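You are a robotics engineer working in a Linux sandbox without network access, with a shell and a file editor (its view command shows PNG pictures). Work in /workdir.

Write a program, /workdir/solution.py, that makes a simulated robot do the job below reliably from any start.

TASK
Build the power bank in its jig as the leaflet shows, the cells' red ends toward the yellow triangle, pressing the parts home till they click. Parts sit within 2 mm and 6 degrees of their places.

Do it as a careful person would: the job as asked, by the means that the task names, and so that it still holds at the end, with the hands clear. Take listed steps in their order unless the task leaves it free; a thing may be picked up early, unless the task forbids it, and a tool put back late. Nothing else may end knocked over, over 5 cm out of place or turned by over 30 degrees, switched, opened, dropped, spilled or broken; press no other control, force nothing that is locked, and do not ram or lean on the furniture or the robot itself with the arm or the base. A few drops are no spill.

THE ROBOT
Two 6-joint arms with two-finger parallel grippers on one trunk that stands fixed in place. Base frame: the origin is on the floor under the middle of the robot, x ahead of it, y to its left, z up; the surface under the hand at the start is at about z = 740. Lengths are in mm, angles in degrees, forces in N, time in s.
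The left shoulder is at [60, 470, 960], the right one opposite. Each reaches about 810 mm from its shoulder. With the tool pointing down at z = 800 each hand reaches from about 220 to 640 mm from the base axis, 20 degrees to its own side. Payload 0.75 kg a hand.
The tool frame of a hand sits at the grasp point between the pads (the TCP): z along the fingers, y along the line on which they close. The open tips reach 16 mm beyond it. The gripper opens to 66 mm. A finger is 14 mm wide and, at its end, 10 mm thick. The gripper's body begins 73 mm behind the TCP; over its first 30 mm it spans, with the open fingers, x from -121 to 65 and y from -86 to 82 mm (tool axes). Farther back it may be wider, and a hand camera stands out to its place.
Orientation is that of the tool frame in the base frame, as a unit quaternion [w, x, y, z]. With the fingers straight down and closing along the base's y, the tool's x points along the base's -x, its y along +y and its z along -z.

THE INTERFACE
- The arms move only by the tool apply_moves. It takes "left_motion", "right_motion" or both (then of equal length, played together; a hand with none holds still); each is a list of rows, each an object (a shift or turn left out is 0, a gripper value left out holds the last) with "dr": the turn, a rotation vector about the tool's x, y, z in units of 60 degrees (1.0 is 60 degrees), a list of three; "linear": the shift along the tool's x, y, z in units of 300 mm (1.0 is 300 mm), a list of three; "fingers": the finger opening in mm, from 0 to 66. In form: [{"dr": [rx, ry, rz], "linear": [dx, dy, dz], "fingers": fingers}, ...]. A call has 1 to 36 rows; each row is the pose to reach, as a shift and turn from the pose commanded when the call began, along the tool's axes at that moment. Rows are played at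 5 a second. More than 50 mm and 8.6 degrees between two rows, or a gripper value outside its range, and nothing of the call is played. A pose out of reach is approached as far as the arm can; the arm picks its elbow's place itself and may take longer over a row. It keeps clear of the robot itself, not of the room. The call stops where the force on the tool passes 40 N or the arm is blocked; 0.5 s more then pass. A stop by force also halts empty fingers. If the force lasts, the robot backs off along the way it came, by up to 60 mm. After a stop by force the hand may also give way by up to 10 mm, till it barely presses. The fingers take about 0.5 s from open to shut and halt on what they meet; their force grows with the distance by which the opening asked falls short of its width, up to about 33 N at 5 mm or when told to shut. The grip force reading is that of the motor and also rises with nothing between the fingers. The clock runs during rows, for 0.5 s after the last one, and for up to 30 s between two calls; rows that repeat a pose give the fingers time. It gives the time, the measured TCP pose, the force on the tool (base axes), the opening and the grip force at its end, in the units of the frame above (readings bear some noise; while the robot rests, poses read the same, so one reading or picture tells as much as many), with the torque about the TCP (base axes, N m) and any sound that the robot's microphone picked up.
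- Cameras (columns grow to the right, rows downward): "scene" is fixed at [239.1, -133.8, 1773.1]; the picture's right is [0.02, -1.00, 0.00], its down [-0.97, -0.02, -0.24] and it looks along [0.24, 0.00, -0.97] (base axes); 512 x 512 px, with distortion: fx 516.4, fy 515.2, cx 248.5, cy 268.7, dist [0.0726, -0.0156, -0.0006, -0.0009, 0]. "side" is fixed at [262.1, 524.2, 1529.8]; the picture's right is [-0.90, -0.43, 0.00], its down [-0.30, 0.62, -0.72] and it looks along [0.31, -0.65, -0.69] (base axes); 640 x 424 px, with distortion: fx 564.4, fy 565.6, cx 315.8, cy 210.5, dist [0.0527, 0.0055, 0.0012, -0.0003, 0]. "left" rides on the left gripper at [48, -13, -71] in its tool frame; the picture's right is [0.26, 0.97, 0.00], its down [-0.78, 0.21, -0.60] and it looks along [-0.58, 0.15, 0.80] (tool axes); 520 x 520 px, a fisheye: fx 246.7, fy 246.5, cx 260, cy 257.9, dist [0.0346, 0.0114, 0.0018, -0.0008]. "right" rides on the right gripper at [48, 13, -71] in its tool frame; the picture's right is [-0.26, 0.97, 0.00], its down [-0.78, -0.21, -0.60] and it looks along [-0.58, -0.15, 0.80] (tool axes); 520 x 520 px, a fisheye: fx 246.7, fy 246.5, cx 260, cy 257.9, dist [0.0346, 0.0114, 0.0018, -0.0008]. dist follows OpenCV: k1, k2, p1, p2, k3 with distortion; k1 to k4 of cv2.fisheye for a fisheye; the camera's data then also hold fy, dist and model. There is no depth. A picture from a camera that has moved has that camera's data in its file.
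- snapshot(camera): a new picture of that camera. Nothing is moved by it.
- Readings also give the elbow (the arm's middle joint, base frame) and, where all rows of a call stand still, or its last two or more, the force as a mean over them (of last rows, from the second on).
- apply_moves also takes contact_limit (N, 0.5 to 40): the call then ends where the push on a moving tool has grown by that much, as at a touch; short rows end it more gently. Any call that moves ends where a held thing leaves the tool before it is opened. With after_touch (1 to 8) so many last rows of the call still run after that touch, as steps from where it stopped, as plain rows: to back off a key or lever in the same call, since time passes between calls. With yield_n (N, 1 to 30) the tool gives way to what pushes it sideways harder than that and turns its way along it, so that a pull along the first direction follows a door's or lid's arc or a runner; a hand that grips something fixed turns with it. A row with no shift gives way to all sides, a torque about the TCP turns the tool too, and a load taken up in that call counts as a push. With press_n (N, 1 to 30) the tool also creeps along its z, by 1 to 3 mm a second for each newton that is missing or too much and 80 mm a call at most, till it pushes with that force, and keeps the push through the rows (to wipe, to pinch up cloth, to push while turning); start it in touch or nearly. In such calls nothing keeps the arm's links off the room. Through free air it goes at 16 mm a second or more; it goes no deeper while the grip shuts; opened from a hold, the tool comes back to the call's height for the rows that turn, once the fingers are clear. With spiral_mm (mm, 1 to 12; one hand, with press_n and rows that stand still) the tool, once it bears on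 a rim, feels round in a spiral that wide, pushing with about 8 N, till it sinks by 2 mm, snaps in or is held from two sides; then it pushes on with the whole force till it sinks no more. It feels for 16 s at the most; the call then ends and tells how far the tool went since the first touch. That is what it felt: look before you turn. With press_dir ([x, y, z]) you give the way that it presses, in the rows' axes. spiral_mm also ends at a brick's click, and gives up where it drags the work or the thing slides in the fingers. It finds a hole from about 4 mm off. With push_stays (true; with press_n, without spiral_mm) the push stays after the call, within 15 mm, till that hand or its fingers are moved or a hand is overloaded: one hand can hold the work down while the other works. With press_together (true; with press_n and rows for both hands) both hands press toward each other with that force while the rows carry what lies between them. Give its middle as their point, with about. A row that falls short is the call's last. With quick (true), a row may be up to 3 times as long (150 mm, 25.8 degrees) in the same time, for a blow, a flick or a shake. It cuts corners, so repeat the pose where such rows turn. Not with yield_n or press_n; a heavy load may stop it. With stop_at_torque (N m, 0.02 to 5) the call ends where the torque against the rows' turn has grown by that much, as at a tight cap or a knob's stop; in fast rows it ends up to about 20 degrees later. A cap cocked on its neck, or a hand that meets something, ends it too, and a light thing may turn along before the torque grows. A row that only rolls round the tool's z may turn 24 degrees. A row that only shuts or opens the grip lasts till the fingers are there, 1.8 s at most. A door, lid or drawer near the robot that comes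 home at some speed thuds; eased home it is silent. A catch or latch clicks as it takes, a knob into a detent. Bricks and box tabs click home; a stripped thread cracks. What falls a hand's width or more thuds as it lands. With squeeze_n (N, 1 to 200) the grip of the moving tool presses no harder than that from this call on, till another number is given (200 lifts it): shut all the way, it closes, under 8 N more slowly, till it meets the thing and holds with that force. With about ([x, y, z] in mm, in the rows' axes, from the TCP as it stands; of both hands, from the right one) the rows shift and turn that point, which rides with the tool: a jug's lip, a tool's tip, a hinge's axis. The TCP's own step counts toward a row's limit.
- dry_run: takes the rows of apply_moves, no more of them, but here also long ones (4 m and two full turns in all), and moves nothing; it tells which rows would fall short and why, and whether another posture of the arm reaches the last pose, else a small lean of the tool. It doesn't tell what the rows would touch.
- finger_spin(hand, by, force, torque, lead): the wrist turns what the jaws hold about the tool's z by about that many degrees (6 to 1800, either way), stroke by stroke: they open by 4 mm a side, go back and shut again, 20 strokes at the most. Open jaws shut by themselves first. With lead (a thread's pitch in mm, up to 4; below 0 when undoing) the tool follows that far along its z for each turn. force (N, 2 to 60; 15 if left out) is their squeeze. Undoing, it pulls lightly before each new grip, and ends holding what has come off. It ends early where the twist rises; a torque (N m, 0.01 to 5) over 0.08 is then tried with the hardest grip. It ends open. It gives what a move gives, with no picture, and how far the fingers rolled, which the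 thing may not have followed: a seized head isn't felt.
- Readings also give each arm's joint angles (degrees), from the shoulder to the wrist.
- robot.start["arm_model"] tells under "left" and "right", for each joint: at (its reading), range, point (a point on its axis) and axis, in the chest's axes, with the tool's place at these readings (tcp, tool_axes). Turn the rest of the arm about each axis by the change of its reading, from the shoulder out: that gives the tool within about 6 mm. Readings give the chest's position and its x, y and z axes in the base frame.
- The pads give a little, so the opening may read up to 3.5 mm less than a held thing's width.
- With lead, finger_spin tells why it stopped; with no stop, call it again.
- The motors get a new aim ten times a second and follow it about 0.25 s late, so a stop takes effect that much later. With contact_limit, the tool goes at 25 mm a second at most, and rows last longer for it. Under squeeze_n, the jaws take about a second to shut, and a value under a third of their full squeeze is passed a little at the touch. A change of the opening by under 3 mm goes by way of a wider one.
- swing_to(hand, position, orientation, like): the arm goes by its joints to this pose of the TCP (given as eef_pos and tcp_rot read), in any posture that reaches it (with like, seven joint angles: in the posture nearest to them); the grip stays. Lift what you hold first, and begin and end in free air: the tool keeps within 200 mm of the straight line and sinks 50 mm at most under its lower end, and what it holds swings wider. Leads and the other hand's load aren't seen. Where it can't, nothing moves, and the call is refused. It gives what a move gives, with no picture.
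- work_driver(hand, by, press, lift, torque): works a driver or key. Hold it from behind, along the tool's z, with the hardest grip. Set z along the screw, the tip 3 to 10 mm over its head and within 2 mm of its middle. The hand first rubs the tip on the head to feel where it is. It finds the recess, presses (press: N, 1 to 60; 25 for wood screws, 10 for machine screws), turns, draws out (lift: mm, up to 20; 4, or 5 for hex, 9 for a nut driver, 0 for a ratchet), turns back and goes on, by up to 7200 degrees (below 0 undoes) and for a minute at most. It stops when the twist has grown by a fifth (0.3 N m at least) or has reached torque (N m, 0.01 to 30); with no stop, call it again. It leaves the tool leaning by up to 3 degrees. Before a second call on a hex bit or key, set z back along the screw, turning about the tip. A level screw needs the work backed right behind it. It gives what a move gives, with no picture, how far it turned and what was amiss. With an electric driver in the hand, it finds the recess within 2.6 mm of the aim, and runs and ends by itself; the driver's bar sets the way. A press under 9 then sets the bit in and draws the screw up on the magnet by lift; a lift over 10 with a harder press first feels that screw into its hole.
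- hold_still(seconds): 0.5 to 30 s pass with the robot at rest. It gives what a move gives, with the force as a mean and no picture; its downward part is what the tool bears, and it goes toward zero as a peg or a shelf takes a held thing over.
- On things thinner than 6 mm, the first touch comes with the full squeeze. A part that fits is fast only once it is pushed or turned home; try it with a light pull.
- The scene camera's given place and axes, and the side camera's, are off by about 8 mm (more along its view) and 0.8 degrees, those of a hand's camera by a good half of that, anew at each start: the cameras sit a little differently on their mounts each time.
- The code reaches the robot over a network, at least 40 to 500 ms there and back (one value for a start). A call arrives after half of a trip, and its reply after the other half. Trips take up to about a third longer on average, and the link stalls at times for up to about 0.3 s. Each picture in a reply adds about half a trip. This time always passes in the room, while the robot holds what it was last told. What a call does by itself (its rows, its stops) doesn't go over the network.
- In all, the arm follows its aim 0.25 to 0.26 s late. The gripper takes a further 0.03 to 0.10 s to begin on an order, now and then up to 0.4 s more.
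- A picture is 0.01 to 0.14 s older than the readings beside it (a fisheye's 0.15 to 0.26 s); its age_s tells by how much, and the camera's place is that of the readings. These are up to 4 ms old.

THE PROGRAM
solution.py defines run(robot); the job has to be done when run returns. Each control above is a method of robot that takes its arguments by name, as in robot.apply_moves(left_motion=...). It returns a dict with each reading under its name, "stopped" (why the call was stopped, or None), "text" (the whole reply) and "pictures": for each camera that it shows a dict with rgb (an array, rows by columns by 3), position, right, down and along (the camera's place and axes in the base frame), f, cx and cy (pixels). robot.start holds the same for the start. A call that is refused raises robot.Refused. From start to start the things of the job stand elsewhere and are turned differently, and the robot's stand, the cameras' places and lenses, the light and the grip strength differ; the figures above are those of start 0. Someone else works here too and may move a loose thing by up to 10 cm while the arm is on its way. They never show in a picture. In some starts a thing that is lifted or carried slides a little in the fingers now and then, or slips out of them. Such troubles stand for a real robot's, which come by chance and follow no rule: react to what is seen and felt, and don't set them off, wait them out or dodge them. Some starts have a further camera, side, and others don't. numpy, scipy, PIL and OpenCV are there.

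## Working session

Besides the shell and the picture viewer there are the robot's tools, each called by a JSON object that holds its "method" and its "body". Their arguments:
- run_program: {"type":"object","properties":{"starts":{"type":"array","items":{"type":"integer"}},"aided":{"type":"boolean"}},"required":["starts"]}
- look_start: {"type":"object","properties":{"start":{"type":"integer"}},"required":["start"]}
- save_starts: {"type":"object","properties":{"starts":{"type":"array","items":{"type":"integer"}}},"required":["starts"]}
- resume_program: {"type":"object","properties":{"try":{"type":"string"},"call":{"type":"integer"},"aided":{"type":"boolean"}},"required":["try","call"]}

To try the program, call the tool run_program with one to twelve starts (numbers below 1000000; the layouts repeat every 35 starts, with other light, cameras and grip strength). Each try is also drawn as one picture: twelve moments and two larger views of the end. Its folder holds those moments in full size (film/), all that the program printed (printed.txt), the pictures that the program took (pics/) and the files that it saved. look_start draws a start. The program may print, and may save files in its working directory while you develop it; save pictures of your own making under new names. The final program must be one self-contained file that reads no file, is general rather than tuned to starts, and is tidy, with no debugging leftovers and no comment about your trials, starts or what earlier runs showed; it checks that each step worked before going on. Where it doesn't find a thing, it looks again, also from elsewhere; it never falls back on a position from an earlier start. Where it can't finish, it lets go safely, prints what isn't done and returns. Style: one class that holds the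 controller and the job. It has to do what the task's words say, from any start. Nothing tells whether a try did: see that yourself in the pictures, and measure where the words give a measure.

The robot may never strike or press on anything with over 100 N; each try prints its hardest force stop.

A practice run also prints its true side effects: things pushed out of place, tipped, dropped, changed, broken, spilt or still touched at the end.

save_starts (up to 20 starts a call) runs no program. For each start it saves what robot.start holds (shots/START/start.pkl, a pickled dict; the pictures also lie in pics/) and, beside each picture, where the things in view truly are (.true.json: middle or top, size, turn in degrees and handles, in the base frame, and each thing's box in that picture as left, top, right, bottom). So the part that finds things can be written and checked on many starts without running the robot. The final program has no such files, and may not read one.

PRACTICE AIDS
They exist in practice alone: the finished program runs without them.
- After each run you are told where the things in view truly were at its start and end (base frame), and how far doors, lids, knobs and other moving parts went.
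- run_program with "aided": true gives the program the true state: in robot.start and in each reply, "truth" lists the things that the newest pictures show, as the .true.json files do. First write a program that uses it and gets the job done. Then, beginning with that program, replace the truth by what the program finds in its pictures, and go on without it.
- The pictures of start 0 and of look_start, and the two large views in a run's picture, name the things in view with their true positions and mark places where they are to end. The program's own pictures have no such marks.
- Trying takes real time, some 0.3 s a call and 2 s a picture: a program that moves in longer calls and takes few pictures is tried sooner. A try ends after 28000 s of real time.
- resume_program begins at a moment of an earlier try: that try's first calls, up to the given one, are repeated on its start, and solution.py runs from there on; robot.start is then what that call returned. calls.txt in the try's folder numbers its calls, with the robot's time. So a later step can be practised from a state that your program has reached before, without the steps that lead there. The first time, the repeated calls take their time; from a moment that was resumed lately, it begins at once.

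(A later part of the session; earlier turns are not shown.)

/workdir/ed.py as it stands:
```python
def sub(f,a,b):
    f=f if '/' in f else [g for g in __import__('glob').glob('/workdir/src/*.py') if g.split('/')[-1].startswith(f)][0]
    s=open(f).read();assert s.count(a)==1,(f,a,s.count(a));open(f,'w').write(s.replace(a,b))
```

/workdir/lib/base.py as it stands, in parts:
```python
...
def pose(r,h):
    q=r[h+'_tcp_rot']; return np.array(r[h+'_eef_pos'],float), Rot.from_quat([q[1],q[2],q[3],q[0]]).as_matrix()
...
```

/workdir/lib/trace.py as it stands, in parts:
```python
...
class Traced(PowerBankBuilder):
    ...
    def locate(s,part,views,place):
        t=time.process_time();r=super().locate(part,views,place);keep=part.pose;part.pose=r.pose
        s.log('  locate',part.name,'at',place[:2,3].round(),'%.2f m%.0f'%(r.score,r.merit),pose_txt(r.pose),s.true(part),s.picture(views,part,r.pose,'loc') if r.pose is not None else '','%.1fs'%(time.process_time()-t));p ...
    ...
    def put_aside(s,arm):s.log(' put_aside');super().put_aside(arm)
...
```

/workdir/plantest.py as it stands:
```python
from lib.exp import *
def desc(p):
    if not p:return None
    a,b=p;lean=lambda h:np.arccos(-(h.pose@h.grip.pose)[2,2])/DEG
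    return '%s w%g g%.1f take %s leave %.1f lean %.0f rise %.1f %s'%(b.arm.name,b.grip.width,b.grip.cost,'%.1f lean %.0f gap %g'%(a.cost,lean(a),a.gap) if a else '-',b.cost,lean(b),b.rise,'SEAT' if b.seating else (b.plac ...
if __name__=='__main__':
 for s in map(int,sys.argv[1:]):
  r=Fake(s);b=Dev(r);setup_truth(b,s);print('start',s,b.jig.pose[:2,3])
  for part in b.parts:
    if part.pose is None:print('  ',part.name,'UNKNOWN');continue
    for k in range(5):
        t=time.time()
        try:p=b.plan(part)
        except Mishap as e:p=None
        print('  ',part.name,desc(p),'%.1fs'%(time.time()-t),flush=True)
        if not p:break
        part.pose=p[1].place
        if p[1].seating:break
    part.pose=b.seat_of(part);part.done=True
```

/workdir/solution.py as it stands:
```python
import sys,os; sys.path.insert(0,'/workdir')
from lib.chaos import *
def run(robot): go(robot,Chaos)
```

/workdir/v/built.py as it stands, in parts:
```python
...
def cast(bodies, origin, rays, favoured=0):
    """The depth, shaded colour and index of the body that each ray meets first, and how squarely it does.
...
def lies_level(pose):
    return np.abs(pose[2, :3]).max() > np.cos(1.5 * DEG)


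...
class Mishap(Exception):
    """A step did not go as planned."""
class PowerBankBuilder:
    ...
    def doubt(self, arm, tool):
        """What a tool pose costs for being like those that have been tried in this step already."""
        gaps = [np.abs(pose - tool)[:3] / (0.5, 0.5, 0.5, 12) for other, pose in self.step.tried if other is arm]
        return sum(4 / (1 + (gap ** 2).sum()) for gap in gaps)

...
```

View /workdir/v/b.png

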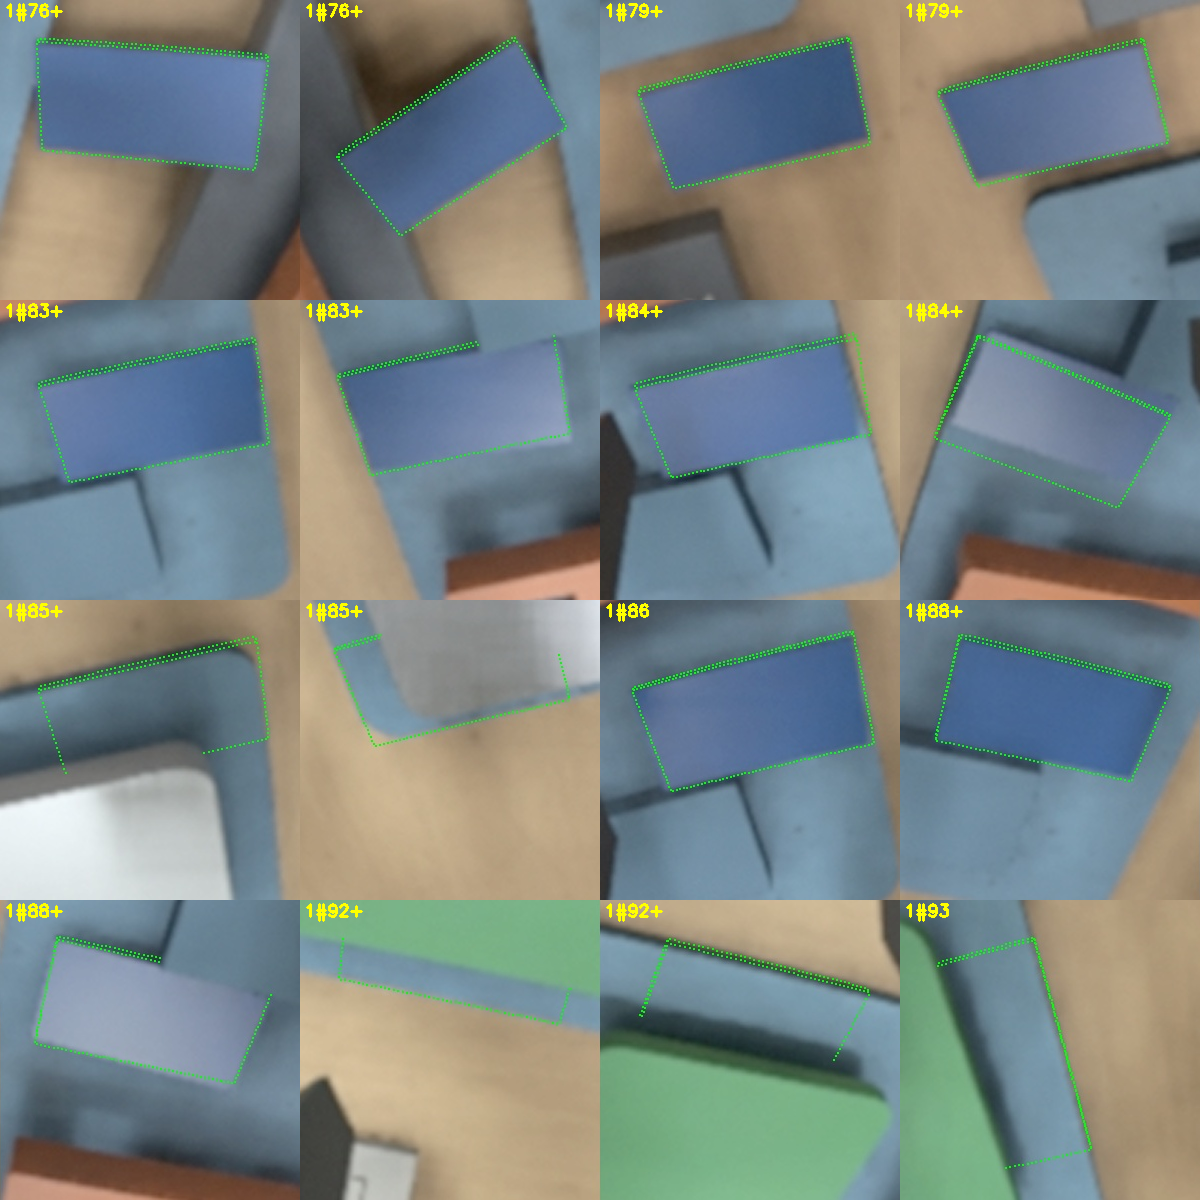

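```bash
cd /workdir; cat src/a_head.py | sed -n 1,85p; grep -n "def cast" -A32 src/*.py | cut -d- -f3- | cut -c1-130; cat src/h_control.py
```

```text
"""Builds the power bank in its jig.

Every part is described by a few convex solids. Their edges are fitted to the
pictures of the hand cameras, which gives the place of a part, its seat in the
fingers and the place of the jig. The same fits calibrate the arms. The joints'
friction is compensated in joint space.

Lengths are in mm; poses are 4 x 4 matrices; angles are in radians unless a
function says otherwise.
"""
from contextlib import suppress
from itertools import product
from types import SimpleNamespace as Record

import cv2
import numpy as np
from scipy.optimize import linprog
from scipy.spatial import ConvexHull

cv2.setNumThreads(1)

DEG = np.pi / 180
UP = np.array([0.0, 0.0, 1.0])
TABLE = 740.0


# ---------------------------------------------------------------- rigid poses

def shift(x=0.0, y=0.0, z=0.0):
    pose = np.eye(4)
    pose[:3, 3] = x, y, z
    return pose


def twist(step):
    """The pose that turns by the rotation vector step[3:] and shifts by step[:3]."""
    pose = shift(*step[:3])
    pose[:3, :3] = cv2.Rodrigues(np.array(step[3:], float))[0]
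    return pose


def turn(x=0.0, y=0.0, z=0.0):
    """The pose that turns by a rotation vector given in degrees."""
    return twist([0, 0, 0, x * DEG, y * DEG, z * DEG])


def untwist(pose):
    rot = pose[:3, :3]
    axis = np.array([rot[2, 1] - rot[1, 2], rot[0, 2] - rot[2, 0], rot[1, 0] - rot[0, 1]]) / 2
    sine, cosine = np.linalg.norm(axis), (np.trace(rot) - 1) / 2
    if cosine < -0.99:
        return np.r_[pose[:3, 3], cv2.Rodrigues(rot)[0].ravel()]
    return np.r_[pose[:3, 3], axis * np.arctan2(sine, cosine) / max(sine, 1e-12)]


def inverse(pose):
    result = np.eye(4)
    result[:3, :3] = pose[:3, :3].T
    result[:3, 3] = -pose[:3, :3].T @ pose[:3, 3]
    return result


def apply(pose, points):
    return np.asarray(points, float) @ pose[:3, :3].T + pose[:3, 3]


def unit(vectors):
    return vectors / np.maximum(np.linalg.norm(vectors, axis=-1, keepdims=True), 1e-12)


def heading(pose):
    """The direction of a pose's x axis on the table, in degrees."""
    return np.arctan2(pose[1, 0], pose[0, 0]) / DEG


def spun(pose, yaw):
    """A pose turned about the vertical through its origin by yaw degrees."""
    return shift(*pose[:3, 3]) @ turn(z=yaw) @ shift(*-pose[:3, 3]) @ pose


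def spread(*sigmas):
    """Standard deviations of three shifts in mm and three turns in degrees."""
    return np.array(sigmas, float) * [1, 1, 1, DEG, DEG, DEG]


src/d_vision.py:59:def cast(bodies, origin, rays, favoured=0):
    """The depth, shaded colour and index of the body that each ray meets first, and how squarely it does.

    So many of the first bodies are seen even where they have sunk a little into the others.
    """
    depth = np.full(len(rays), np.inf)
    colour = np.zeros((len(rays), 3))
    owner, square = np.full(len(rays), -1), np.ones(len(rays))
    for index, thing in enumerate(bodies):
        model, rot = thing.model, thing.pose[:3, :3]
        start, along = (origin - thing.pose[:3, 3]) @ rot, rays @ rot + 1e-9
        first, second = (model.low - start) / along, (model.high - start) / along
        enter, leave = np.minimum(first, second).max(1), np.maximum(first, second).min(1)
        near = np.flatnonzero((enter <= leave + 1e-3) & (leave > 0) & (enter < depth))
        height = (model.planes[:, :3] @ start + model.planes[:, 3]).astype(np.float32)[:, None]
        for begin in range(0, len(near), 2000):
            chosen = near[begin:begin + 2000]
            slope = model.planes[:, :3] @ along[chosen].T.astype(np.float32)
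            slope[slope == 0] = 1e-9
            reach = -height / slope
            entries = np.where(slope < 0, reach, np.float32(-1))
            enter = np.maximum.reduceat(entries, model.starts)
            leave = np.minimum.reduceat(np.where(slope > 0, reach, np.float32(1e9)), model.starts)
            enter = np.where((enter < leave) & (enter > 0), enter, np.inf)
            solid, enter = enter.argmin(0), enter.min(0) + 1.5 * (index >= favoured > 0)
            hit = enter < depth[chosen]
            face = (entries[:, hit] * (model.owners[:, None] == solid[hit])).argmax(0)
            light = 0.62 + 0.38 * np.clip(model.planes[face, :3] @ rot[2], -0.3, 1)
            chosen = chosen[hit]
            depth[chosen], owner[chosen], square[chosen] = enter[hit], index, -slope[face, hit]
            colour[chosen] = model.colours[face] * light[:, None]
    return depth, colour, owner, square

# ------------------------------------------------------------ controller and job

CALIBRATION_SPREAD = np.r_[1.5, 2, 2, 2.5, 2.5, 2.5, 1, 1, 1, 4, 4, 4, 0.6, 0.6, 0.6]
STATE_SPREAD = np.r_[CALIBRATION_SPREAD, CALIBRATION_SPREAD, 20, 20, 3, 20, 20, 3]
CRUISE = 835.0
MIDDLE = np.array([400.0, -100.0])
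DETOUR_COST = 4.0
SURE_MATCH, GOOD_MATCH, POOR_MATCH = 0.65, 0.52, 0.35
LEAST_MERIT, HIGH_MERIT = 8.0, 32.0
NOTHING = Record(merit=-np.inf, score=0.0, pose=None)

# Where each arm takes the pictures that calibrate it: offsets from the jig or the parts board, and a yaw.
LEFT_STOPS = ((0, -20, 170, 0), (-60, 0, 90, -90), (0, 20, 80, -170), (-80, -60, 130, 70), (40, 0, 80, 0),
              (-50, 0, 70, -30))
RIGHT_STOPS = ((-40, -40, 190, 0), (-100, -100, 100, 90), (80, -120, 100, 170), (-100, 60, 130, -70), (60, -60, 90, 0),
               (-120, -120, 80, 30))


def cheapest_route(taking, leaving):
    """The cost and the steps of the cheapest way from place 0 to place 1.

    The arguments hold a cost for each place and each way to hold. A step tells whether
    the part is left or taken, at which place, and in which way.
    """
    rest = np.where(np.arange(len(taking)) == 1, 0, np.inf)
    for _ in range(4):
        onward = (leaving + rest[:, None]).min(0) + DETOUR_COST
        rest = (taking + onward).min(1)
        rest[1] = 0
    steps, place = [], 0
    while place != 1 and np.isfinite(rest[place]):
        way = (taking[place] + onward).argmin()
        goal = (leaving[:, way] + rest).argmin()
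        steps, place = steps + [(0, place, way), (1, goal, way)], goal
    return rest[0], steps


def new_step():
    """The record of what happens while one part is built in."""
    return Record(clicked=False, daring=False, tried=[], nudge=0.0, presses=0, refusals=0, searches=0, mishaps=0,
                  misses=0, turns=0, drags=0)


def circles(radii, length, phase):
    """Offsets in x, y and yaw by which a part of some length circles about its place."""
    beats = np.arange(len(radii))
    return radii[:, None] * np.c_[np.cos(0.85 * beats + phase), np.sin(0.85 * beats + phase),
                                  np.sin(0.53 * beats + phase) / length / DEG]


class Mishap(Exception):
    """A step did not go as planned."""


class PowerBankBuilder:
    """Drives the two arms and does the job."""

    def __init__(self, robot):
        self.robot = robot
        self.left, self.right = self.arms = [self.new_arm("left", 1, 0), self.new_arm("right", -1, 15)]
        self.jig = Record(name="jig", model=JIG, pose=None, slots=slice(30, 33))
        self.tray = Record(name="parts board", model=TRAY, pose=None, slots=slice(33, 36))
        self.state, self.covariance = np.zeros(36), np.diag(STATE_SPREAD ** 2)
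        self.parts = [Record(name=name, kind=KINDS[name], model=KINDS[name].model, seat=shift(*place), pose=None,
                             last_seen=None, home=None, done=False, doubtful=False, in_hand=None, grip=None)
                      for name, *place in STEPS]
        self.obstacles, self.first_tones = [], {}
        self.calibrated, self.step, self.clicks, self.given_up = False, new_step(), 0, 0
        self.note(robot.start)

    def new_arm(self, name, side, first_slot):
        start = self.robot.start
        shoulder = np.round(np.add(start["arm_model"][name]["point"][1], start["chest position"]))
        return Record(name=name, side=side, shoulder=shoulder, slots=slice(first_slot, first_slot + 15),
                      command=read_pose(start, name), joints=None, gap=66.0, force=None, held=None, parked=False,
                      lead=np.zeros(6), bias=np.zeros(6))

    # ------------------------------------------------------------------ motion

    def note(self, reply):
        """Takes over the readings of a reply.

        A part clicks home with a snap and comes out again with a pop. The upper shell is let go
        above its catch, so a snap while it is held is that of a part under it.
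        """
        heard = str(reply.get("heard"))
        self.clicks += heard.count("snap") - heard.count("pop")
        covering = any(arm.held and arm.held.model is UPPER_SHELL for arm in self.arms)
        self.step.clicked |= "snap" in heard and not covering
        for arm in self.arms:
            if arm.name + "_eef_pos" in reply:
                arm.joints = joint_angles(arm.shoulder, read_pose(reply, arm.name))
                arm.gap, arm.force = reply[arm.name + "_finger_gap"], np.array(reply[arm.name + "_force"])
        return reply

    @property
    def clicked(self):
        return self.step.clicked

    @property
    def loose(self):
        """How many of the parts that were built in have popped out again."""
        return sum(part.done for part in self.parts if part.kind.press) - self.clicks - self.given_up

    def hand(self, arm, joints=None, state=None):
        """Where the tool truly is."""
        joints = arm.joints if joints is None else joints
        calibration = (self.state if state is None else state)[arm.slots]
        return tool_pose(arm.shoulder, joints + joint_errors(calibration, joints))

    def holder(self, part):
        return next((arm for arm in self.arms if arm.held is part), None)

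    def solve(self, arm, pose):
        """The motor angles that truly bring the tool to a pose."""
        links = joint_angles(arm.shoulder, pose)
        calibration = self.state[arm.slots]
        return links - joint_errors(calibration, links - joint_errors(calibration, links))

    def reaches(self, arm, pose):
        return within_reach(self.solve(arm, pose))

    def aim(self, arm, joints):
        """The command under which the motors come to rest at these angles."""
        return joints + droop(joints) + FRICTION * arm.lead + arm.bias

    def synchronise(self, arm):
        """Gives the arm an absolute command, from which the relative ones are reckoned."""
        arm.lead, arm.bias = np.zeros(6), np.zeros(6)
        arm.command = tool_pose(arm.shoulder, self.aim(arm, arm.joints))
        with suppress(self.robot.Refused):
            self.note(self.robot.swing_to(hand=arm.name, position=arm.command[:3, 3].tolist(),
                                          orientation=quaternion(arm.command)))

    def play(self, arm, aims, gap=None, **options):
        """Commands the motors through a list of joint angles."""
        path = [arm.command]
        for aim in aims:
            last = path[-1]
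            step = untwist(inverse(last) @ tool_pose(arm.shoulder, aim))
            count = int(max(np.linalg.norm(step[:3]) / 46, np.linalg.norm(step[3:]) / DEG / 8)) + 1
            path += [last @ twist(step * (index + 1) / count) for index in range(count)]
        for begin in range(1, len(path), 20):
            poses = path[begin:begin + 20]
            steps = [untwist(inverse(arm.command) @ pose) for pose in poses]
            rows = [dict(linear=(step[:3] / 300).tolist(), dr=(step[3:] / DEG / 60).tolist()) for step in steps]
            if gap is not None:
                rows = [dict(row, fingers=float(gap)) for row in rows]
            try:
                reply = self.note(self.robot.apply_moves(**{arm.name + "_motion": rows}, **options))
            except self.robot.Refused as refusal:
                raise Mishap(f"a move of the {arm.name} arm was refused: {refusal}") from refusal
            arm.command = poses[-1]
            if reply["stopped"]:
                arm.command = read_pose(reply, arm.name)
                raise Mishap(f"the {arm.name} arm was stopped: {reply['stopped']}")

    def glide(self, arm, path, gap=None, free=True, holds=2, start=None):
        """Follows joint angles, leading each motor by its friction; coming down in free air, it learns the rest."""
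        aims, last = [], arm.joints if start is None else start
        falling = np.diff([self.hand(arm, joints)[2, 3] for joints in ([last] + path)[-2:]]) < 0
        for joints in path:
            arm.lead = np.clip(arm.lead + (joints - last) / 0.005, -1, 1)
            aims.append(self.aim(arm, joints))
            last = joints
        self.play(arm, aims + aims[-1:] * holds, gap)
        if free and falling:
            arm.bias = arm.bias + 0.45 * np.clip(last - arm.joints, -3, 3)
            if np.abs(arm.bias).max() > 1.8:
                self.synchronise(arm)

    def line(self, arm, start, goal, stride):
        """Joint angles along which the tool goes straight, while its roll joint turns evenly."""
        first, last = self.hand(arm, start), self.hand(arm, goal)
        lean = np.arccos(np.clip(first[:3, 2] @ last[:3, 2], -1, 1)) / DEG
        swing = np.abs(goal - start)[[0, 3, 5]].sum() + lean
        count = int(np.ceil(max(np.linalg.norm((last - first)[:3, 3]) / stride, swing / 6.5, 1)))
        path = []
        for share in np.arange(1, count + 1) / count:
            pose = self.hand(arm, start + share * (goal - start))
            pose[:3, 3] = (first + share * (last - first))[:3, 3]
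            joints = self.solve(arm, pose)
            path.append(joints if joints[2] > min(start[2], goal[2]) - 3 else start + share * (goal - start))
        return path

    def move(self, arm, *poses, stride=35.0, gap=None, free=True):
        path, start = [], arm.joints
        for pose in poses:
            path += self.line(arm, start, self.solve(arm, pose), stride)
            start = path[-1]
        self.glide(arm, path, gap, free)

    def swing_in(self, arm, pose, point, rise=5.0, free=True):
        """Comes down on a pose slowly, rocking about a point of the tool so that no joint sticks."""
        pivot = shift(*apply(pose, point)) @ turn(z=self.solve(arm, pose)[0])
        start = self.solve(arm, shift(z=rise) @ pivot @ turn(x=1.1, y=-1.1) @ inverse(pivot) @ pose)
        path = self.line(arm, arm.joints, start, 3.0) + self.line(arm, start, self.solve(arm, pose), rise / 7.5)
        self.glide(arm, path, free=free, holds=3)

    def miss(self, arm, pose, point):
        """How far a point of the tool is from where a pose has it."""
        return apply(self.hand(arm), point) - apply(pose, point)

    def settle(self, arm, pose, point, tolerance, tries=6):
        """Swings in until a point of the tool is in its place; tells how far off it is left.

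        A held part that has come down too far may be about to click, and is not lifted again.
        """
        for attempt in range(tries):
            miss = self.miss(arm, pose, point)
            sunk, blocked = arm.held and miss[2] < -2 and np.hypot(*miss[:2]) < 1.3, attempt > 1 and miss[2] > 4.5
            if self.clicked or sunk or blocked or np.linalg.norm(miss * (1, 1, 0.6)) < tolerance:
                break
            self.swing_in(arm, pose, point)
            tolerance *= 1.15
        return self.miss(arm, pose, point)

    def above(self, arm, pose, height=CRUISE):
        """A pose at a height over another, drawn in toward the shoulder as far as needed."""
        inward = unit((arm.shoulder - pose[:3, 3]) * (1, 1, 0))
        for step in range(0, 120, 10):
            raised = shift(*(step * inward + UP * max(height - pose[2, 3], 0))) @ pose
            if self.reaches(arm, raised):
                break
        return raised

    def way_out(self, arm, pose, height):
        """The poses that lead up from a pose, and back from the leaflets to where the hand can turn."""
        raised = self.above(arm, pose, height)
        limit = min([np.inf] + [thing.model.low[0] - 100 for thing in self.obstacles if thing.model.high[2] > CRUISE])
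        drawn = shift(min(limit - raised[0, 3], 0)) @ raised
        return [raised, drawn] if raised[0, 3] > limit + 5 and self.reaches(arm, drawn) else [raised]

    def crossing(self, arm, pose, height):
        """The poses by which the hand gets from where it is to above a pose, at a height."""
        return self.way_out(arm, self.hand(arm), height) + self.way_out(arm, pose, height)[::-1]

    def carrying_height(self, arm, pose):
        """How low a held part can be carried to a pose, so that it does not fall far if it slips."""
        relief = [np.maximum(heights, TABLE + 26) for heights in relief_of(self.scenery(arm.held))]
        load = apply(arm.held.in_hand, skin(arm.held.model.corners, 8))
        stops = [self.solve(arm, stop) for stop in self.crossing(arm, pose, CRUISE)]
        path = stops[:1] + [joints for ends in zip(stops, stops[1:]) for joints in self.line(arm, *ends, 8)]
        excess = [max(overlap(relief[3:], apply(tool, load))[0], finger_overlap(relief[1:], tool, arm.gap)[2],
                      hand_overlap(relief, tool)) for tool in (self.hand(arm, joints) for joints in path)]
        return CRUISE + min(max(excess) + 14, 0)

    def travel(self, arm, pose, gap=None):
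        """Goes up, across and down to a pose."""
        here = self.hand(arm)
        if np.hypot(*(pose - here)[:2, 3]) < 15 and np.linalg.norm(untwist(inverse(here) @ pose)[3:]) < 10 * DEG:
            self.move(arm, pose, stride=12, gap=gap)
        elif arm.held:
            self.move(arm, *self.crossing(arm, pose, self.carrying_height(arm, pose)), pose, stride=12, gap=gap)
        else:
            self.move(arm, *self.crossing(arm, pose, CRUISE), pose, stride=30, gap=gap)

    def park(self, arm):
        if not arm.parked:
            self.travel(arm, shift(300, arm.side * 600, 900) @ DOWN)
            arm.parked = True

    def take_turn(self, arm):
        """Gets the other arm out of the way."""
        self.park(self.right if arm is self.left else self.left)
        arm.parked = False

    def set_gap(self, arm, gap, **options):
        self.play(arm, [joint_angles(arm.shoulder, arm.command)] * 3, gap, **options)

    def wrist_turns(self, arm, joints, point, offsets):
        """The turns of the wrist joints that give a point of the tool offsets in x, y and yaw.

        The wrist follows small orders to which the larger joints stick.
        """
        tools = [self.hand(arm, joints + step) for step in np.eye(7, 6)[3:] * 0.01]
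        places = np.array([[*apply(tool, point)[:2], untwist(tool @ inverse(tools[3]))[5] / DEG] for tool in tools])
        return np.array(offsets) @ np.linalg.inv((places[:3] - places[3]) / 0.01) @ np.eye(6)[3:]

    def wiggle(self, arm, pose, point, length, phase):
        """Feels for an opening: a point of the tool circles ever wider about its place in a pose, and sinks by 3 mm."""
        radii = np.r_[np.linspace(0, 3, 26), 2, 1, 0]
        miss = np.r_[self.miss(arm, pose, point)[:2], untwist(self.hand(arm) @ inverse(pose))[5] / DEG]
        path = np.array([self.solve(arm, shift(z=-depth) @ pose) for depth in np.linspace(0, 3, len(radii))])
        start = np.r_[self.solve(arm, shift(z=0.1) @ pose)[:3], arm.joints[3:]]
        path += self.wrist_turns(arm, path[0], point, circles(radii, length, phase) - miss)
        self.glide(arm, list(path), free=False, start=start)

    def push(self, arm, pose, point, force):
        """Bears down with a point of the tool, which the wrist keeps over the place that a pose gives it."""
        turns = self.wrist_turns(arm, arm.joints, point, [*np.clip(-self.miss(arm, pose, point)[:2], -2.5, 2.5), 0])
        heights = np.array([apply(self.hand(arm, arm.joints + step), point)[2] for step in np.eye(7, 6) * 0.01])
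        wind = (heights[6] - heights[:6]) * force / (0.01 * DEG) / STIFFNESS
        arm.lead = np.clip(np.r_[wind[:3], turns[3:]] / 0.1, -1, 1)
        start, goal = joint_angles(arm.shoulder, arm.command), self.aim(arm, arm.joints + turns) + wind
        self.play(arm, [start + (goal - start) * share for share in (0.3, 0.6, 0.8, 1, 1, 1)])

    def bear_down(self, arm, pose, point, most):
        """Pushes harder and harder, till a part clicks home or the tool has sunk far below a pose."""
        for force in np.linspace(0, most, 7)[1:]:
            if not self.clicked and self.miss(arm, pose, point)[2] > -8:
                self.push(arm, pose, point, force)
```

```bash
cd /workdir; for s in 13 19 25 31; do echo == $s; grep -E "CHAOS|FAILED|RECOVER|  drag|turning|DARING" runs/041_start$s/log.txt | grep -v "RECOVER chaos" | cut -c1-110; done
```

```text
== 13
 134   442 CHAOS drop lower shell t0.18 (310.0 -42.0 778.0 h-2.3 up1.00)
 255   766 CHAOS drop cell t0.93 (349.1 12.2 796.1 h-0.8 up1.00)
 263   780  plan cell None DARING 2.0s
 263   780  drag 23.2 left [ -0.3 -20.    0. ] [349.04  16.14 787.38] lean 20 2.2s
 263   780  turning inf
 363  1061 RECOVER the right arm was stopped: stopped in row 7 (right hand): the held thing left the tool; the
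 384  1115 CHAOS drop charge board t0.86 (320.1 27.9 789.1 h-11.5 up1.00)
 444  1270 CHAOS drop indicator t0.40 (396.8 -53.6 777.0 h2.1 up1.00)
 498  1405 CHAOS drop button t0.17 (499.8 39.1 787.2 h-40.3 up1.00)
 553  1541 CHAOS drop torch panel t0.30 (621.7 -217.8 789.6 h30.7 up1.00)
 641  1789 CHAOS drop port panel t0.59 (373.1 -8.1 788.5 h-107.9 up1.00)
 694  1945 RECOVER the upper shell is not where it was
 711  1984 CHAOS drop upper shell t0.49 (357.1 -48.7 785.9 h-1.7 up1.00)
 741  2061 RECOVER the upper shell does not go in
 775  2137 CHAOS drop window t0.91 (314.4 44.4 800.4 h2.5 up1.00)
 815  2237 RECOVER None
== 19
 144   462 CHAOS drop lower shell t0.66 (346.6 72.6 782.2 h-11.0 up1.00)
 318   903  plan cell right w18 g8.2 take 19.0 lean 35 gap 22 leave 4.4 lean 25 rise 0.0 (array([430., -16., 7
 328   934 RECOVER the fingers do not get around the cell
 338   959  plan cell None DARING 0.4s
 338   959  drag 89.5 right [-15.94 -12.08   0.  ] [ 725.94 -235.35  778.02] lean 40 1.1s
 338   959  turning 14.548956890261085
 415  1174 CHAOS drop charge board t0.81 (329.5 84.6 792.1 h-4.5 up1.00)
 477  1345 CHAOS drop indicator t0.35 (415.7 -9.7 784.5 h2.2 up1.00)
 529  1488 CHAOS drop button t0.79 (356.4 89.9 796.5 h19.2 up0.99)
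 609  1751 RECOVER the button is not to be found
 637  1848 RECOVER the fingers missed the button
 756  2208 RECOVER the button does not go in
 772  2243 RECOVER the button does not go in
 902  2630 RECOVER the button does not go in
 947  2754 RECOVER the button does not go in
1103  3223 CHAOS drop torch panel t0.36 (416.4 -140.5 790.4 h67.5 up1.00)
1184  3424 CHAOS drop port panel t0.75 (328.0 12.3 791.7 h-5.3 up1.00)
1238  3571 RECOVER the left arm was stopped: stopped in row 9 (left hand): the held thing left the tool; the c
1278  3686 RECOVER the upper shell does not go in
1289  3706 RECOVER the upper shell does not go in
1300  3726 RECOVER the upper shell does not go in
1341  3821 CHAOS drop window t0.38 (402.6 -63.3 780.9 h-7.0 up1.00)
1407  3989 RECOVER None
== 25
 160   523 CHAOS drop lower shell t0.39 (340.0 129.0 782.8 h-1.8 up1.00)
 266   788 CHAOS drop cell t0.31 (327.0 -60.5 789.3 h-107.8 up1.00)
 326   939 CHAOS drop cell t0.19 (345.8 -22.1 788.9 h-20.6 up1.00)
 442  1229 CHAOS drop charge board t0.51 (390.8 145.0 784.4 h-1.5 up1.00)
 495  1360 CHAOS drop indicator t0.70 (346.0 164.5 790.2 h8.0 up1.00)
 573  1553 CHAOS drop button t0.10 (530.2 -106.7 785.1 h-127.9 up-0.02)
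 684  1860 CHAOS drop torch panel t0.42 (331.1 7.8 790.6 h-24.7 up1.00)
 744  2009 CHAOS drop port panel t0.24 (344.7 -81.5 785.6 h-70.3 up-0.10)
 882  2372 CHAOS drop upper shell t0.27 (340.8 62.5 779.4 h6.5 up1.00)
 908  2433 RECOVER the upper shell does not go in
 992  2656 CHAOS drop window t0.25 (419.4 1.4 780.7 h8.4 up1.00)
1029  2748 RECOVER None
== 31
 134   416 CHAOS drop lower shell t0.75 (339.5 70.8 782.7 h-2.4 up1.00)
 151   471 RECOVER the fingers do not get around the lower shell
 204   619 CHAOS drop cell t0.43 (423.2 -118.2 794.9 h62.7 up1.00)
 430  1163 CHAOS drop charge board t0.91 (309.3 103.8 793.7 h-4.3 up1.00)
 478  1275 CHAOS drop indicator t0.16 (435.5 -45.0 776.6 h-1.8 up1.00)
 559  1455 CHAOS drop button t0.62 (419.1 -44.0 794.2 h2.7 up1.00)
 609  1606 RECOVER the button is not to be found
 674  1812 RECOVER the button is not to be found
 723  1927 CHAOS drop torch panel t0.39 (412.6 -127.8 794.6 h49.0 up1.00)
 806  2124 CHAOS drop port panel t0.25 (489.5 -103.5 789.7 h92.9 up1.00)
 887  2323  plan port panel left w38.7 g4.0 take 11.5 lean 40 gap 54.7 leave 22.3 lean 41 rise 0.0 (array([438
1001  2654 RECOVER the fingers missed the port panel
1054  2798 RECOVER the upper shell is not where it was
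1074  2846 CHAOS drop upper shell t0.42 (332.8 -6.1 783.1 h-3.0 up1.00)
1091  2893 RECOVER the upper shell is not where it was
1101  2920 RECOVER the upper shell is not where it was
1117  2968 RECOVER the upper shell is not where it was
1169  3088 CHAOS drop window t0.12 (446.8 -138.3 778.5 h4.8 up1.00)
1233  3231 RECOVER None
```

```bash
cd /workdir; cp -r src src_old8; ./py - <<'EOF'
from ed import sub
sub('i_','''        return rested if lies_level(pose) and -2.5 - abs(error) < rested[2, 3] - pose[2, 3] < 8 else pose
''','''        most = 4 if part.model is UPPER_SHELL else 8
        return rested if lies_level(pose) and -2.5 - abs(error) < rested[2, 3] - pose[2, 3] < most else pose
''')
sub('i_','''        found = self.locate(part, views, place) if views else NOTHING
''','''        found = self.locate(part, views, place) if views else NOTHING
        if views and cast(self.obstacles, found.pose[:3, 3] + 300 * UP, -UP[None])[2][0] >= 0:
            return NOTHING
''')
sub('k_','''            self.step.tried.append((arm, goal))
            raise Mishap(f"the {part.name} cannot be set down")
''','''            if self.doubt(arm, goal) > 1:
                self.put_aside(arm)
            self.step.tried.append((arm, goal))
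            raise Mishap(f"the {part.name} cannot be set down")
''')
EOF
./build.sh; awk 'length>120' solution.py | head; python3 -m pyflakes solution.py 2>&1 | head; ./py -c "
import ast,re,collections
s=open('solution.py').read();t=ast.parse(s)
names=[n.name for n in ast.walk(t) if isinstance(n,(ast.FunctionDef,ast.ClassDef))]+[x.id for n in t.body if isinstance(n,ast.Assign) for tg in n.targets for x in ast.walk(tg) if isinstance(x,ast.Name)]
print([n for n in set(names) if len(re.findall(r'\b'+n+r'\b',s))<2])
print([n.name for n in t.body if isinstance(n,ast.ClassDef)])
"; grep -n "print\|open(" solution.py; wc solution.py; cat build.sh; sed -n 1,200p lib/trace.py | head -120
```

```text
python3.13: No module named pyflakes
['__init__']
['Mishap', 'PowerBankBuilder']
2399:            print(f"Stopped: {mishap}.")
2403:        print("Not built in: " + ", ".join(missing) + "." if missing else "The power bank is built.")
  2407  15806 129306 solution.py
#!/bin/bash
cd /workdir; cat src/*.py > solution.py
# traced builder for development runs: everything goes to log.txt
from lib.dev import *
import lib.dev as D, traceback, resource
from plantest import desc
LOG=open('log.txt','w',buffering=1)
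_fit=D.fit
def spy_fit(views,group,others,handle,sigma,*a,**k):
    f=_fit(views,group,others,handle,sigma,*a,**k);f.views,f.group,f.others=views,group,others;D.LAST=f;D.ALL=getattr(D,"ALL",[])[-20:]+[f];return f
D.fit=spy_fit
class Quiet(Spy):
    clock=0;cap=3200
    def __getattr__(s,k):
        f=getattr(s.r,k)
        def g(**kw):
            if s.clock>s.cap:raise TimeoutError('cap')
            r=f(**kw);s.n+=1;s.last=r;s.clock=r.get('clock',s.clock)
            if r.get('truth') is not None:s.truth=r['truth']
            if r.get('stopped') or r.get('heard'):print('      [%d] %s %s'%(s.n,r.get('stopped') or '',r.get('heard') or ''),file=LOG)
            return r
        return g
def pose_txt(p):return 'None' if p is None else '(%.1f %.1f %.1f h%.1f up%.2f)'%(*p[:3,3],heading(p),p[2,2])
class Traced(PowerBankBuilder):
    shots=0;keep=True
    def log(s,*a):print('%4d %5.0f'%(s.robot.n,s.robot.clock),*a,file=LOG)
    def picture(s,views,part,pose,tag):
        Traced.shots+=1
        try:
            ims=[draw(v,[body(part.model,pose)],s.scenery(part),n=300) for v in views[-2:]]
            cv2.imwrite('f%03d_%s.jpg'%(Traced.shots,tag),np.hstack(ims))
        except Exception as e:s.log('draw',e)
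        return '#%d'%Traced.shots
    def true(s,part):
        T=[t for t in (true_things(s.robot) or []) if t['name']==TRUE_NAME.get(part.name,part.name)] if s.robot.truth else []
        p=part.pose if part.pose is not None else part.last_seen
        if not T:return ''
        t=min(T,key=lambda t:np.linalg.norm(t['centre']-p[:3,3])) if p is not None else T[0]
        return 'TRUE(%g %g %g h%g t%g)'%(*t['centre'],(t['yaw']+270)%360-180,t['tilt'])
    def snapshot(s,arm):
        v=super().snapshot(arm)
        if s.keep:p=s.robot.last['pictures'][arm.name];s.save('snap%04d'%s.robot.n,dict(arm=arm.name,pic=dict(p,rgb=cv2.imencode('.png',p['rgb'])[1])))
        return v
    def save(s,tag,extra=None):
        ix=lambda p:None if p is None else [i for i,q in enumerate(s.parts) if q is p][0]
        pickle.dump(dict(clicks=(s.clicks,s.given_up),extra=extra,n=s.robot.n,shots=Traced.shots,state=s.state,cov=s.covariance,jig=s.jig.pose,tray=s.tray.pose,obstacles=s.obstacles,first=s.first_tones if tag.startswith("step") else {},step=dict(vars(s.step),tried=[(a.name,p) for a,p in s.step.tried]),
          arms=[dict(vars(a),held=ix(a.held)) for a in s.arms],parts=[{k:v for k,v in vars(p).items() if k not in('kind','model')} for p in s.parts]),open('ck_%s.pkl'%tag,'wb'))
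    def load(s,path):
        d=pickle.load(open(path,'rb'));s.robot.n=d['n'];Traced.shots=d['shots'];s.state,s.covariance=d['state'],d['cov'];s.jig.pose,s.tray.pose=d['jig'],d['tray']
        s.obstacles,s.calibrated,s.first_tones=d['obstacles'],True,d.get('first',{});vars(s.step).update(d.get('step',{}));s.step.tried=[(getattr(s,a),p) for a,p in s.step.tried]
        for o in s.obstacles:o.model.points=np.vstack(o.model.solids)
        s.parts=[Record(**{'doubtful':False,'home':None,**p},kind=KINDS[p['name']],model=KINDS[p['name']].model) for p in d['parts']]
        s.clicks,s.given_up=d.get('clicks',(sum(p.done for p in s.parts if p.kind.press),0))
        for a,v in zip(s.arms,d['arms']):vars(a).update(v);a.held=None if v['held'] is None else s.parts[v['held']]
        return d['extra']
    def overview(s,camera='scene'):
        v=super().overview(camera);s.log('overview',camera)
        if s.keep:s.save('over%04d'%s.robot.n,s.robot.last['pictures'][camera])
        return v
    def calibrate(s,arm,*a):r=super().calibrate(arm,*a);s.log('calibrate',arm.name,r,s.state[arm.slots]);return r
    def map_obstacles(s,v):super().map_obstacles(v);s.log('obstacles',pose_txt(s.jig.pose),pose_txt(s.tray.pose),*['%s-%s'%(o.model.low[:2].round(),o.model.high[:2].round()) for o in s.obstacles])
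    def locate(s,part,views,place):
        t=time.process_time();r=super().locate(part,views,place);keep=part.pose;part.pose=r.pose
        s.log('  locate',part.name,'at',place[:2,3].round(),'%.2f m%.0f'%(r.score,r.merit),pose_txt(r.pose),s.true(part),s.picture(views,part,r.pose,'loc') if r.pose is not None else '','%.1fs'%(time.process_time()-t));part.pose=keep;return r
    def refit(s,part,views,*a,**k):
        r=super().refit(part,views,*a,**k);f=D.LAST
        s.log('  refit',part.name,'%.2f %d'%(r,f.count),six(twist(f.step)),pose_txt(part.pose),s.true(part),s.picture(views,part,f.motion@f.group[0].pose,'fit'));return r
    def is_caught(s,arm,low):
        r=super().is_caught(arm,low);p=arm.held;s.log('  caught' if r else '  in',six(inverse(s.seat_of(p))@p.pose),'%.1f'%apart(p.kind,p.pose,s.seat_of(p))[1],'low %.1f'%low,'nudge',s.step.nudge,arm.force);return r
    def refit_held(s,arm,view,**k):
        part=arm.held;before=part.in_hand;D.ALL=[];r=super().refit_held(arm,view,**k);f=D.ALL[0];c=shift(*part.grip.touch)
        s.log('  held','(%.2f)'%max(g.score for g in D.ALL),'%.2f %d'%(f.score,f.count),'gap %.1f'%arm.gap,six(inverse(c)@part.in_hand@inverse(before)@c),'SLID'*int(r),pose_txt(part.pose),s.true(part),s.picture([view],part,part.pose,'held'));return r
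    def refit_assembly(s,view,point):
        a=s.seat_of(s.parts[0]),s.parts[0].pose;super().refit_assembly(view,point);f=D.LAST
        s.log('  asm','%.2f %d'%(f.score,f.count),'jig',six(inverse(a[0])@s.seat_of(s.parts[0])),'shell in jig',six(inverse(s.seat_of(s.parts[0]))@s.parts[0].pose)[[0,1,5]] if s.parts[0].done else '')
    def settle(s,arm,pose,point,*a,**k):
        n=s.robot.n;r=super().settle(arm,pose,point,*a,**k);s.log('  settle',s.robot.n-n,s.miss(arm,pose,point));return r
    def plan(s,part):
        t=time.process_time();r=super().plan(part);s.log(' plan',part.name,desc(r),'DARING'*s.step.daring,'%.1fs'%(time.process_time()-t));return r
    def push(s,arm,pose,point,force):super().push(arm,pose,point,force);s.log('  push',arm.name,force,s.miss(arm,pose,point),arm.force)
    def wiggle(s,arm,pose,point,*a):
        m=s.miss(arm,pose,point);super().wiggle(arm,pose,point,*a);s.log('  wiggle',m,'->',s.miss(arm,pose,point),arm.force)
    def ground_error(s,arm,tool):n=s.robot.n;r=super().ground_error(arm,tool);s.log('  ground %.2f calls %d'%(r,s.robot.n-n));return r
    def mend(s):
        k=s.loose
        if k>0:s.log('MEND',k)
        super().mend()
        if k>0:s.log('MENDED given_up',s.given_up)
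    def lift_a_little(s,part):s.log(' lift',part.name);super().lift_a_little(part)
    def press(s,part):r=super().press(part);s.log(' pressed',part.name,'%.1f'%r,'clicked'*int(s.clicked),s.true(part));return r
    def turn_over(s,part):super().turn_over(part);s.log(' turn_over')
    def release(s,arm,gap):
        if arm.held:s.log('  release',pose_txt(s.hand(arm)@arm.held.in_hand),'seat',pose_txt(s.seat_of(arm.held)),'gap %.1f'%arm.gap,arm.force)
        super().release(arm,gap)
    def best_drag(s,part):
        t=time.process_time();r=super().best_drag(part);s.log(' drag %.1f'%r.cost,*((r.arm.name,r.course,r.pose[:3,3],'lean %.0f'%(np.arccos(-r.pose[2,2])/DEG)) if np.isfinite(r.cost) else ()),'%.1fs'%(time.process_time()-t));return r
    def turning_hold(s,part):r=super().turning_hold(part);s.log(' turning',r.cost);return r
    def put_aside(s,arm):s.log(' put_aside');super().put_aside(arm)
    def recover(s):
        e=sys.exc_info()[1];s.log('RECOVER',e);super().recover()
    def build_in(s,part):
        if part.done:return
        i=[q is part for q in s.parts].index(True);s.save('step%02d'%i);s.log('STEP',i,part.name,'cpu %.0f mem %d'%(time.process_time(),resource.getrusage(0).ru_maxrss/1024))
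        super().build_in(part);s.log('DONE',part.name,s.true(part),'clicks',s.clicks)
def go(robot,cls=Traced,resume=None):
    robot=Quiet(robot);b=cls(robot)
    if resume:
        b.load(resume);b.note(robot.start)
        b.prepare=lambda:[b.synchronise(a) for a in b.arms]
        if 'step' in resume:
            ts=b.take_stock
            def once():b.take_stock=ts
            b.take_stock=once
    try:b.run()
    except Exception:traceback.print_exc(file=LOG);print('CRASH',traceback.format_exc()[-400:])
    b.log('END cpu %.0f'%time.process_time())
```

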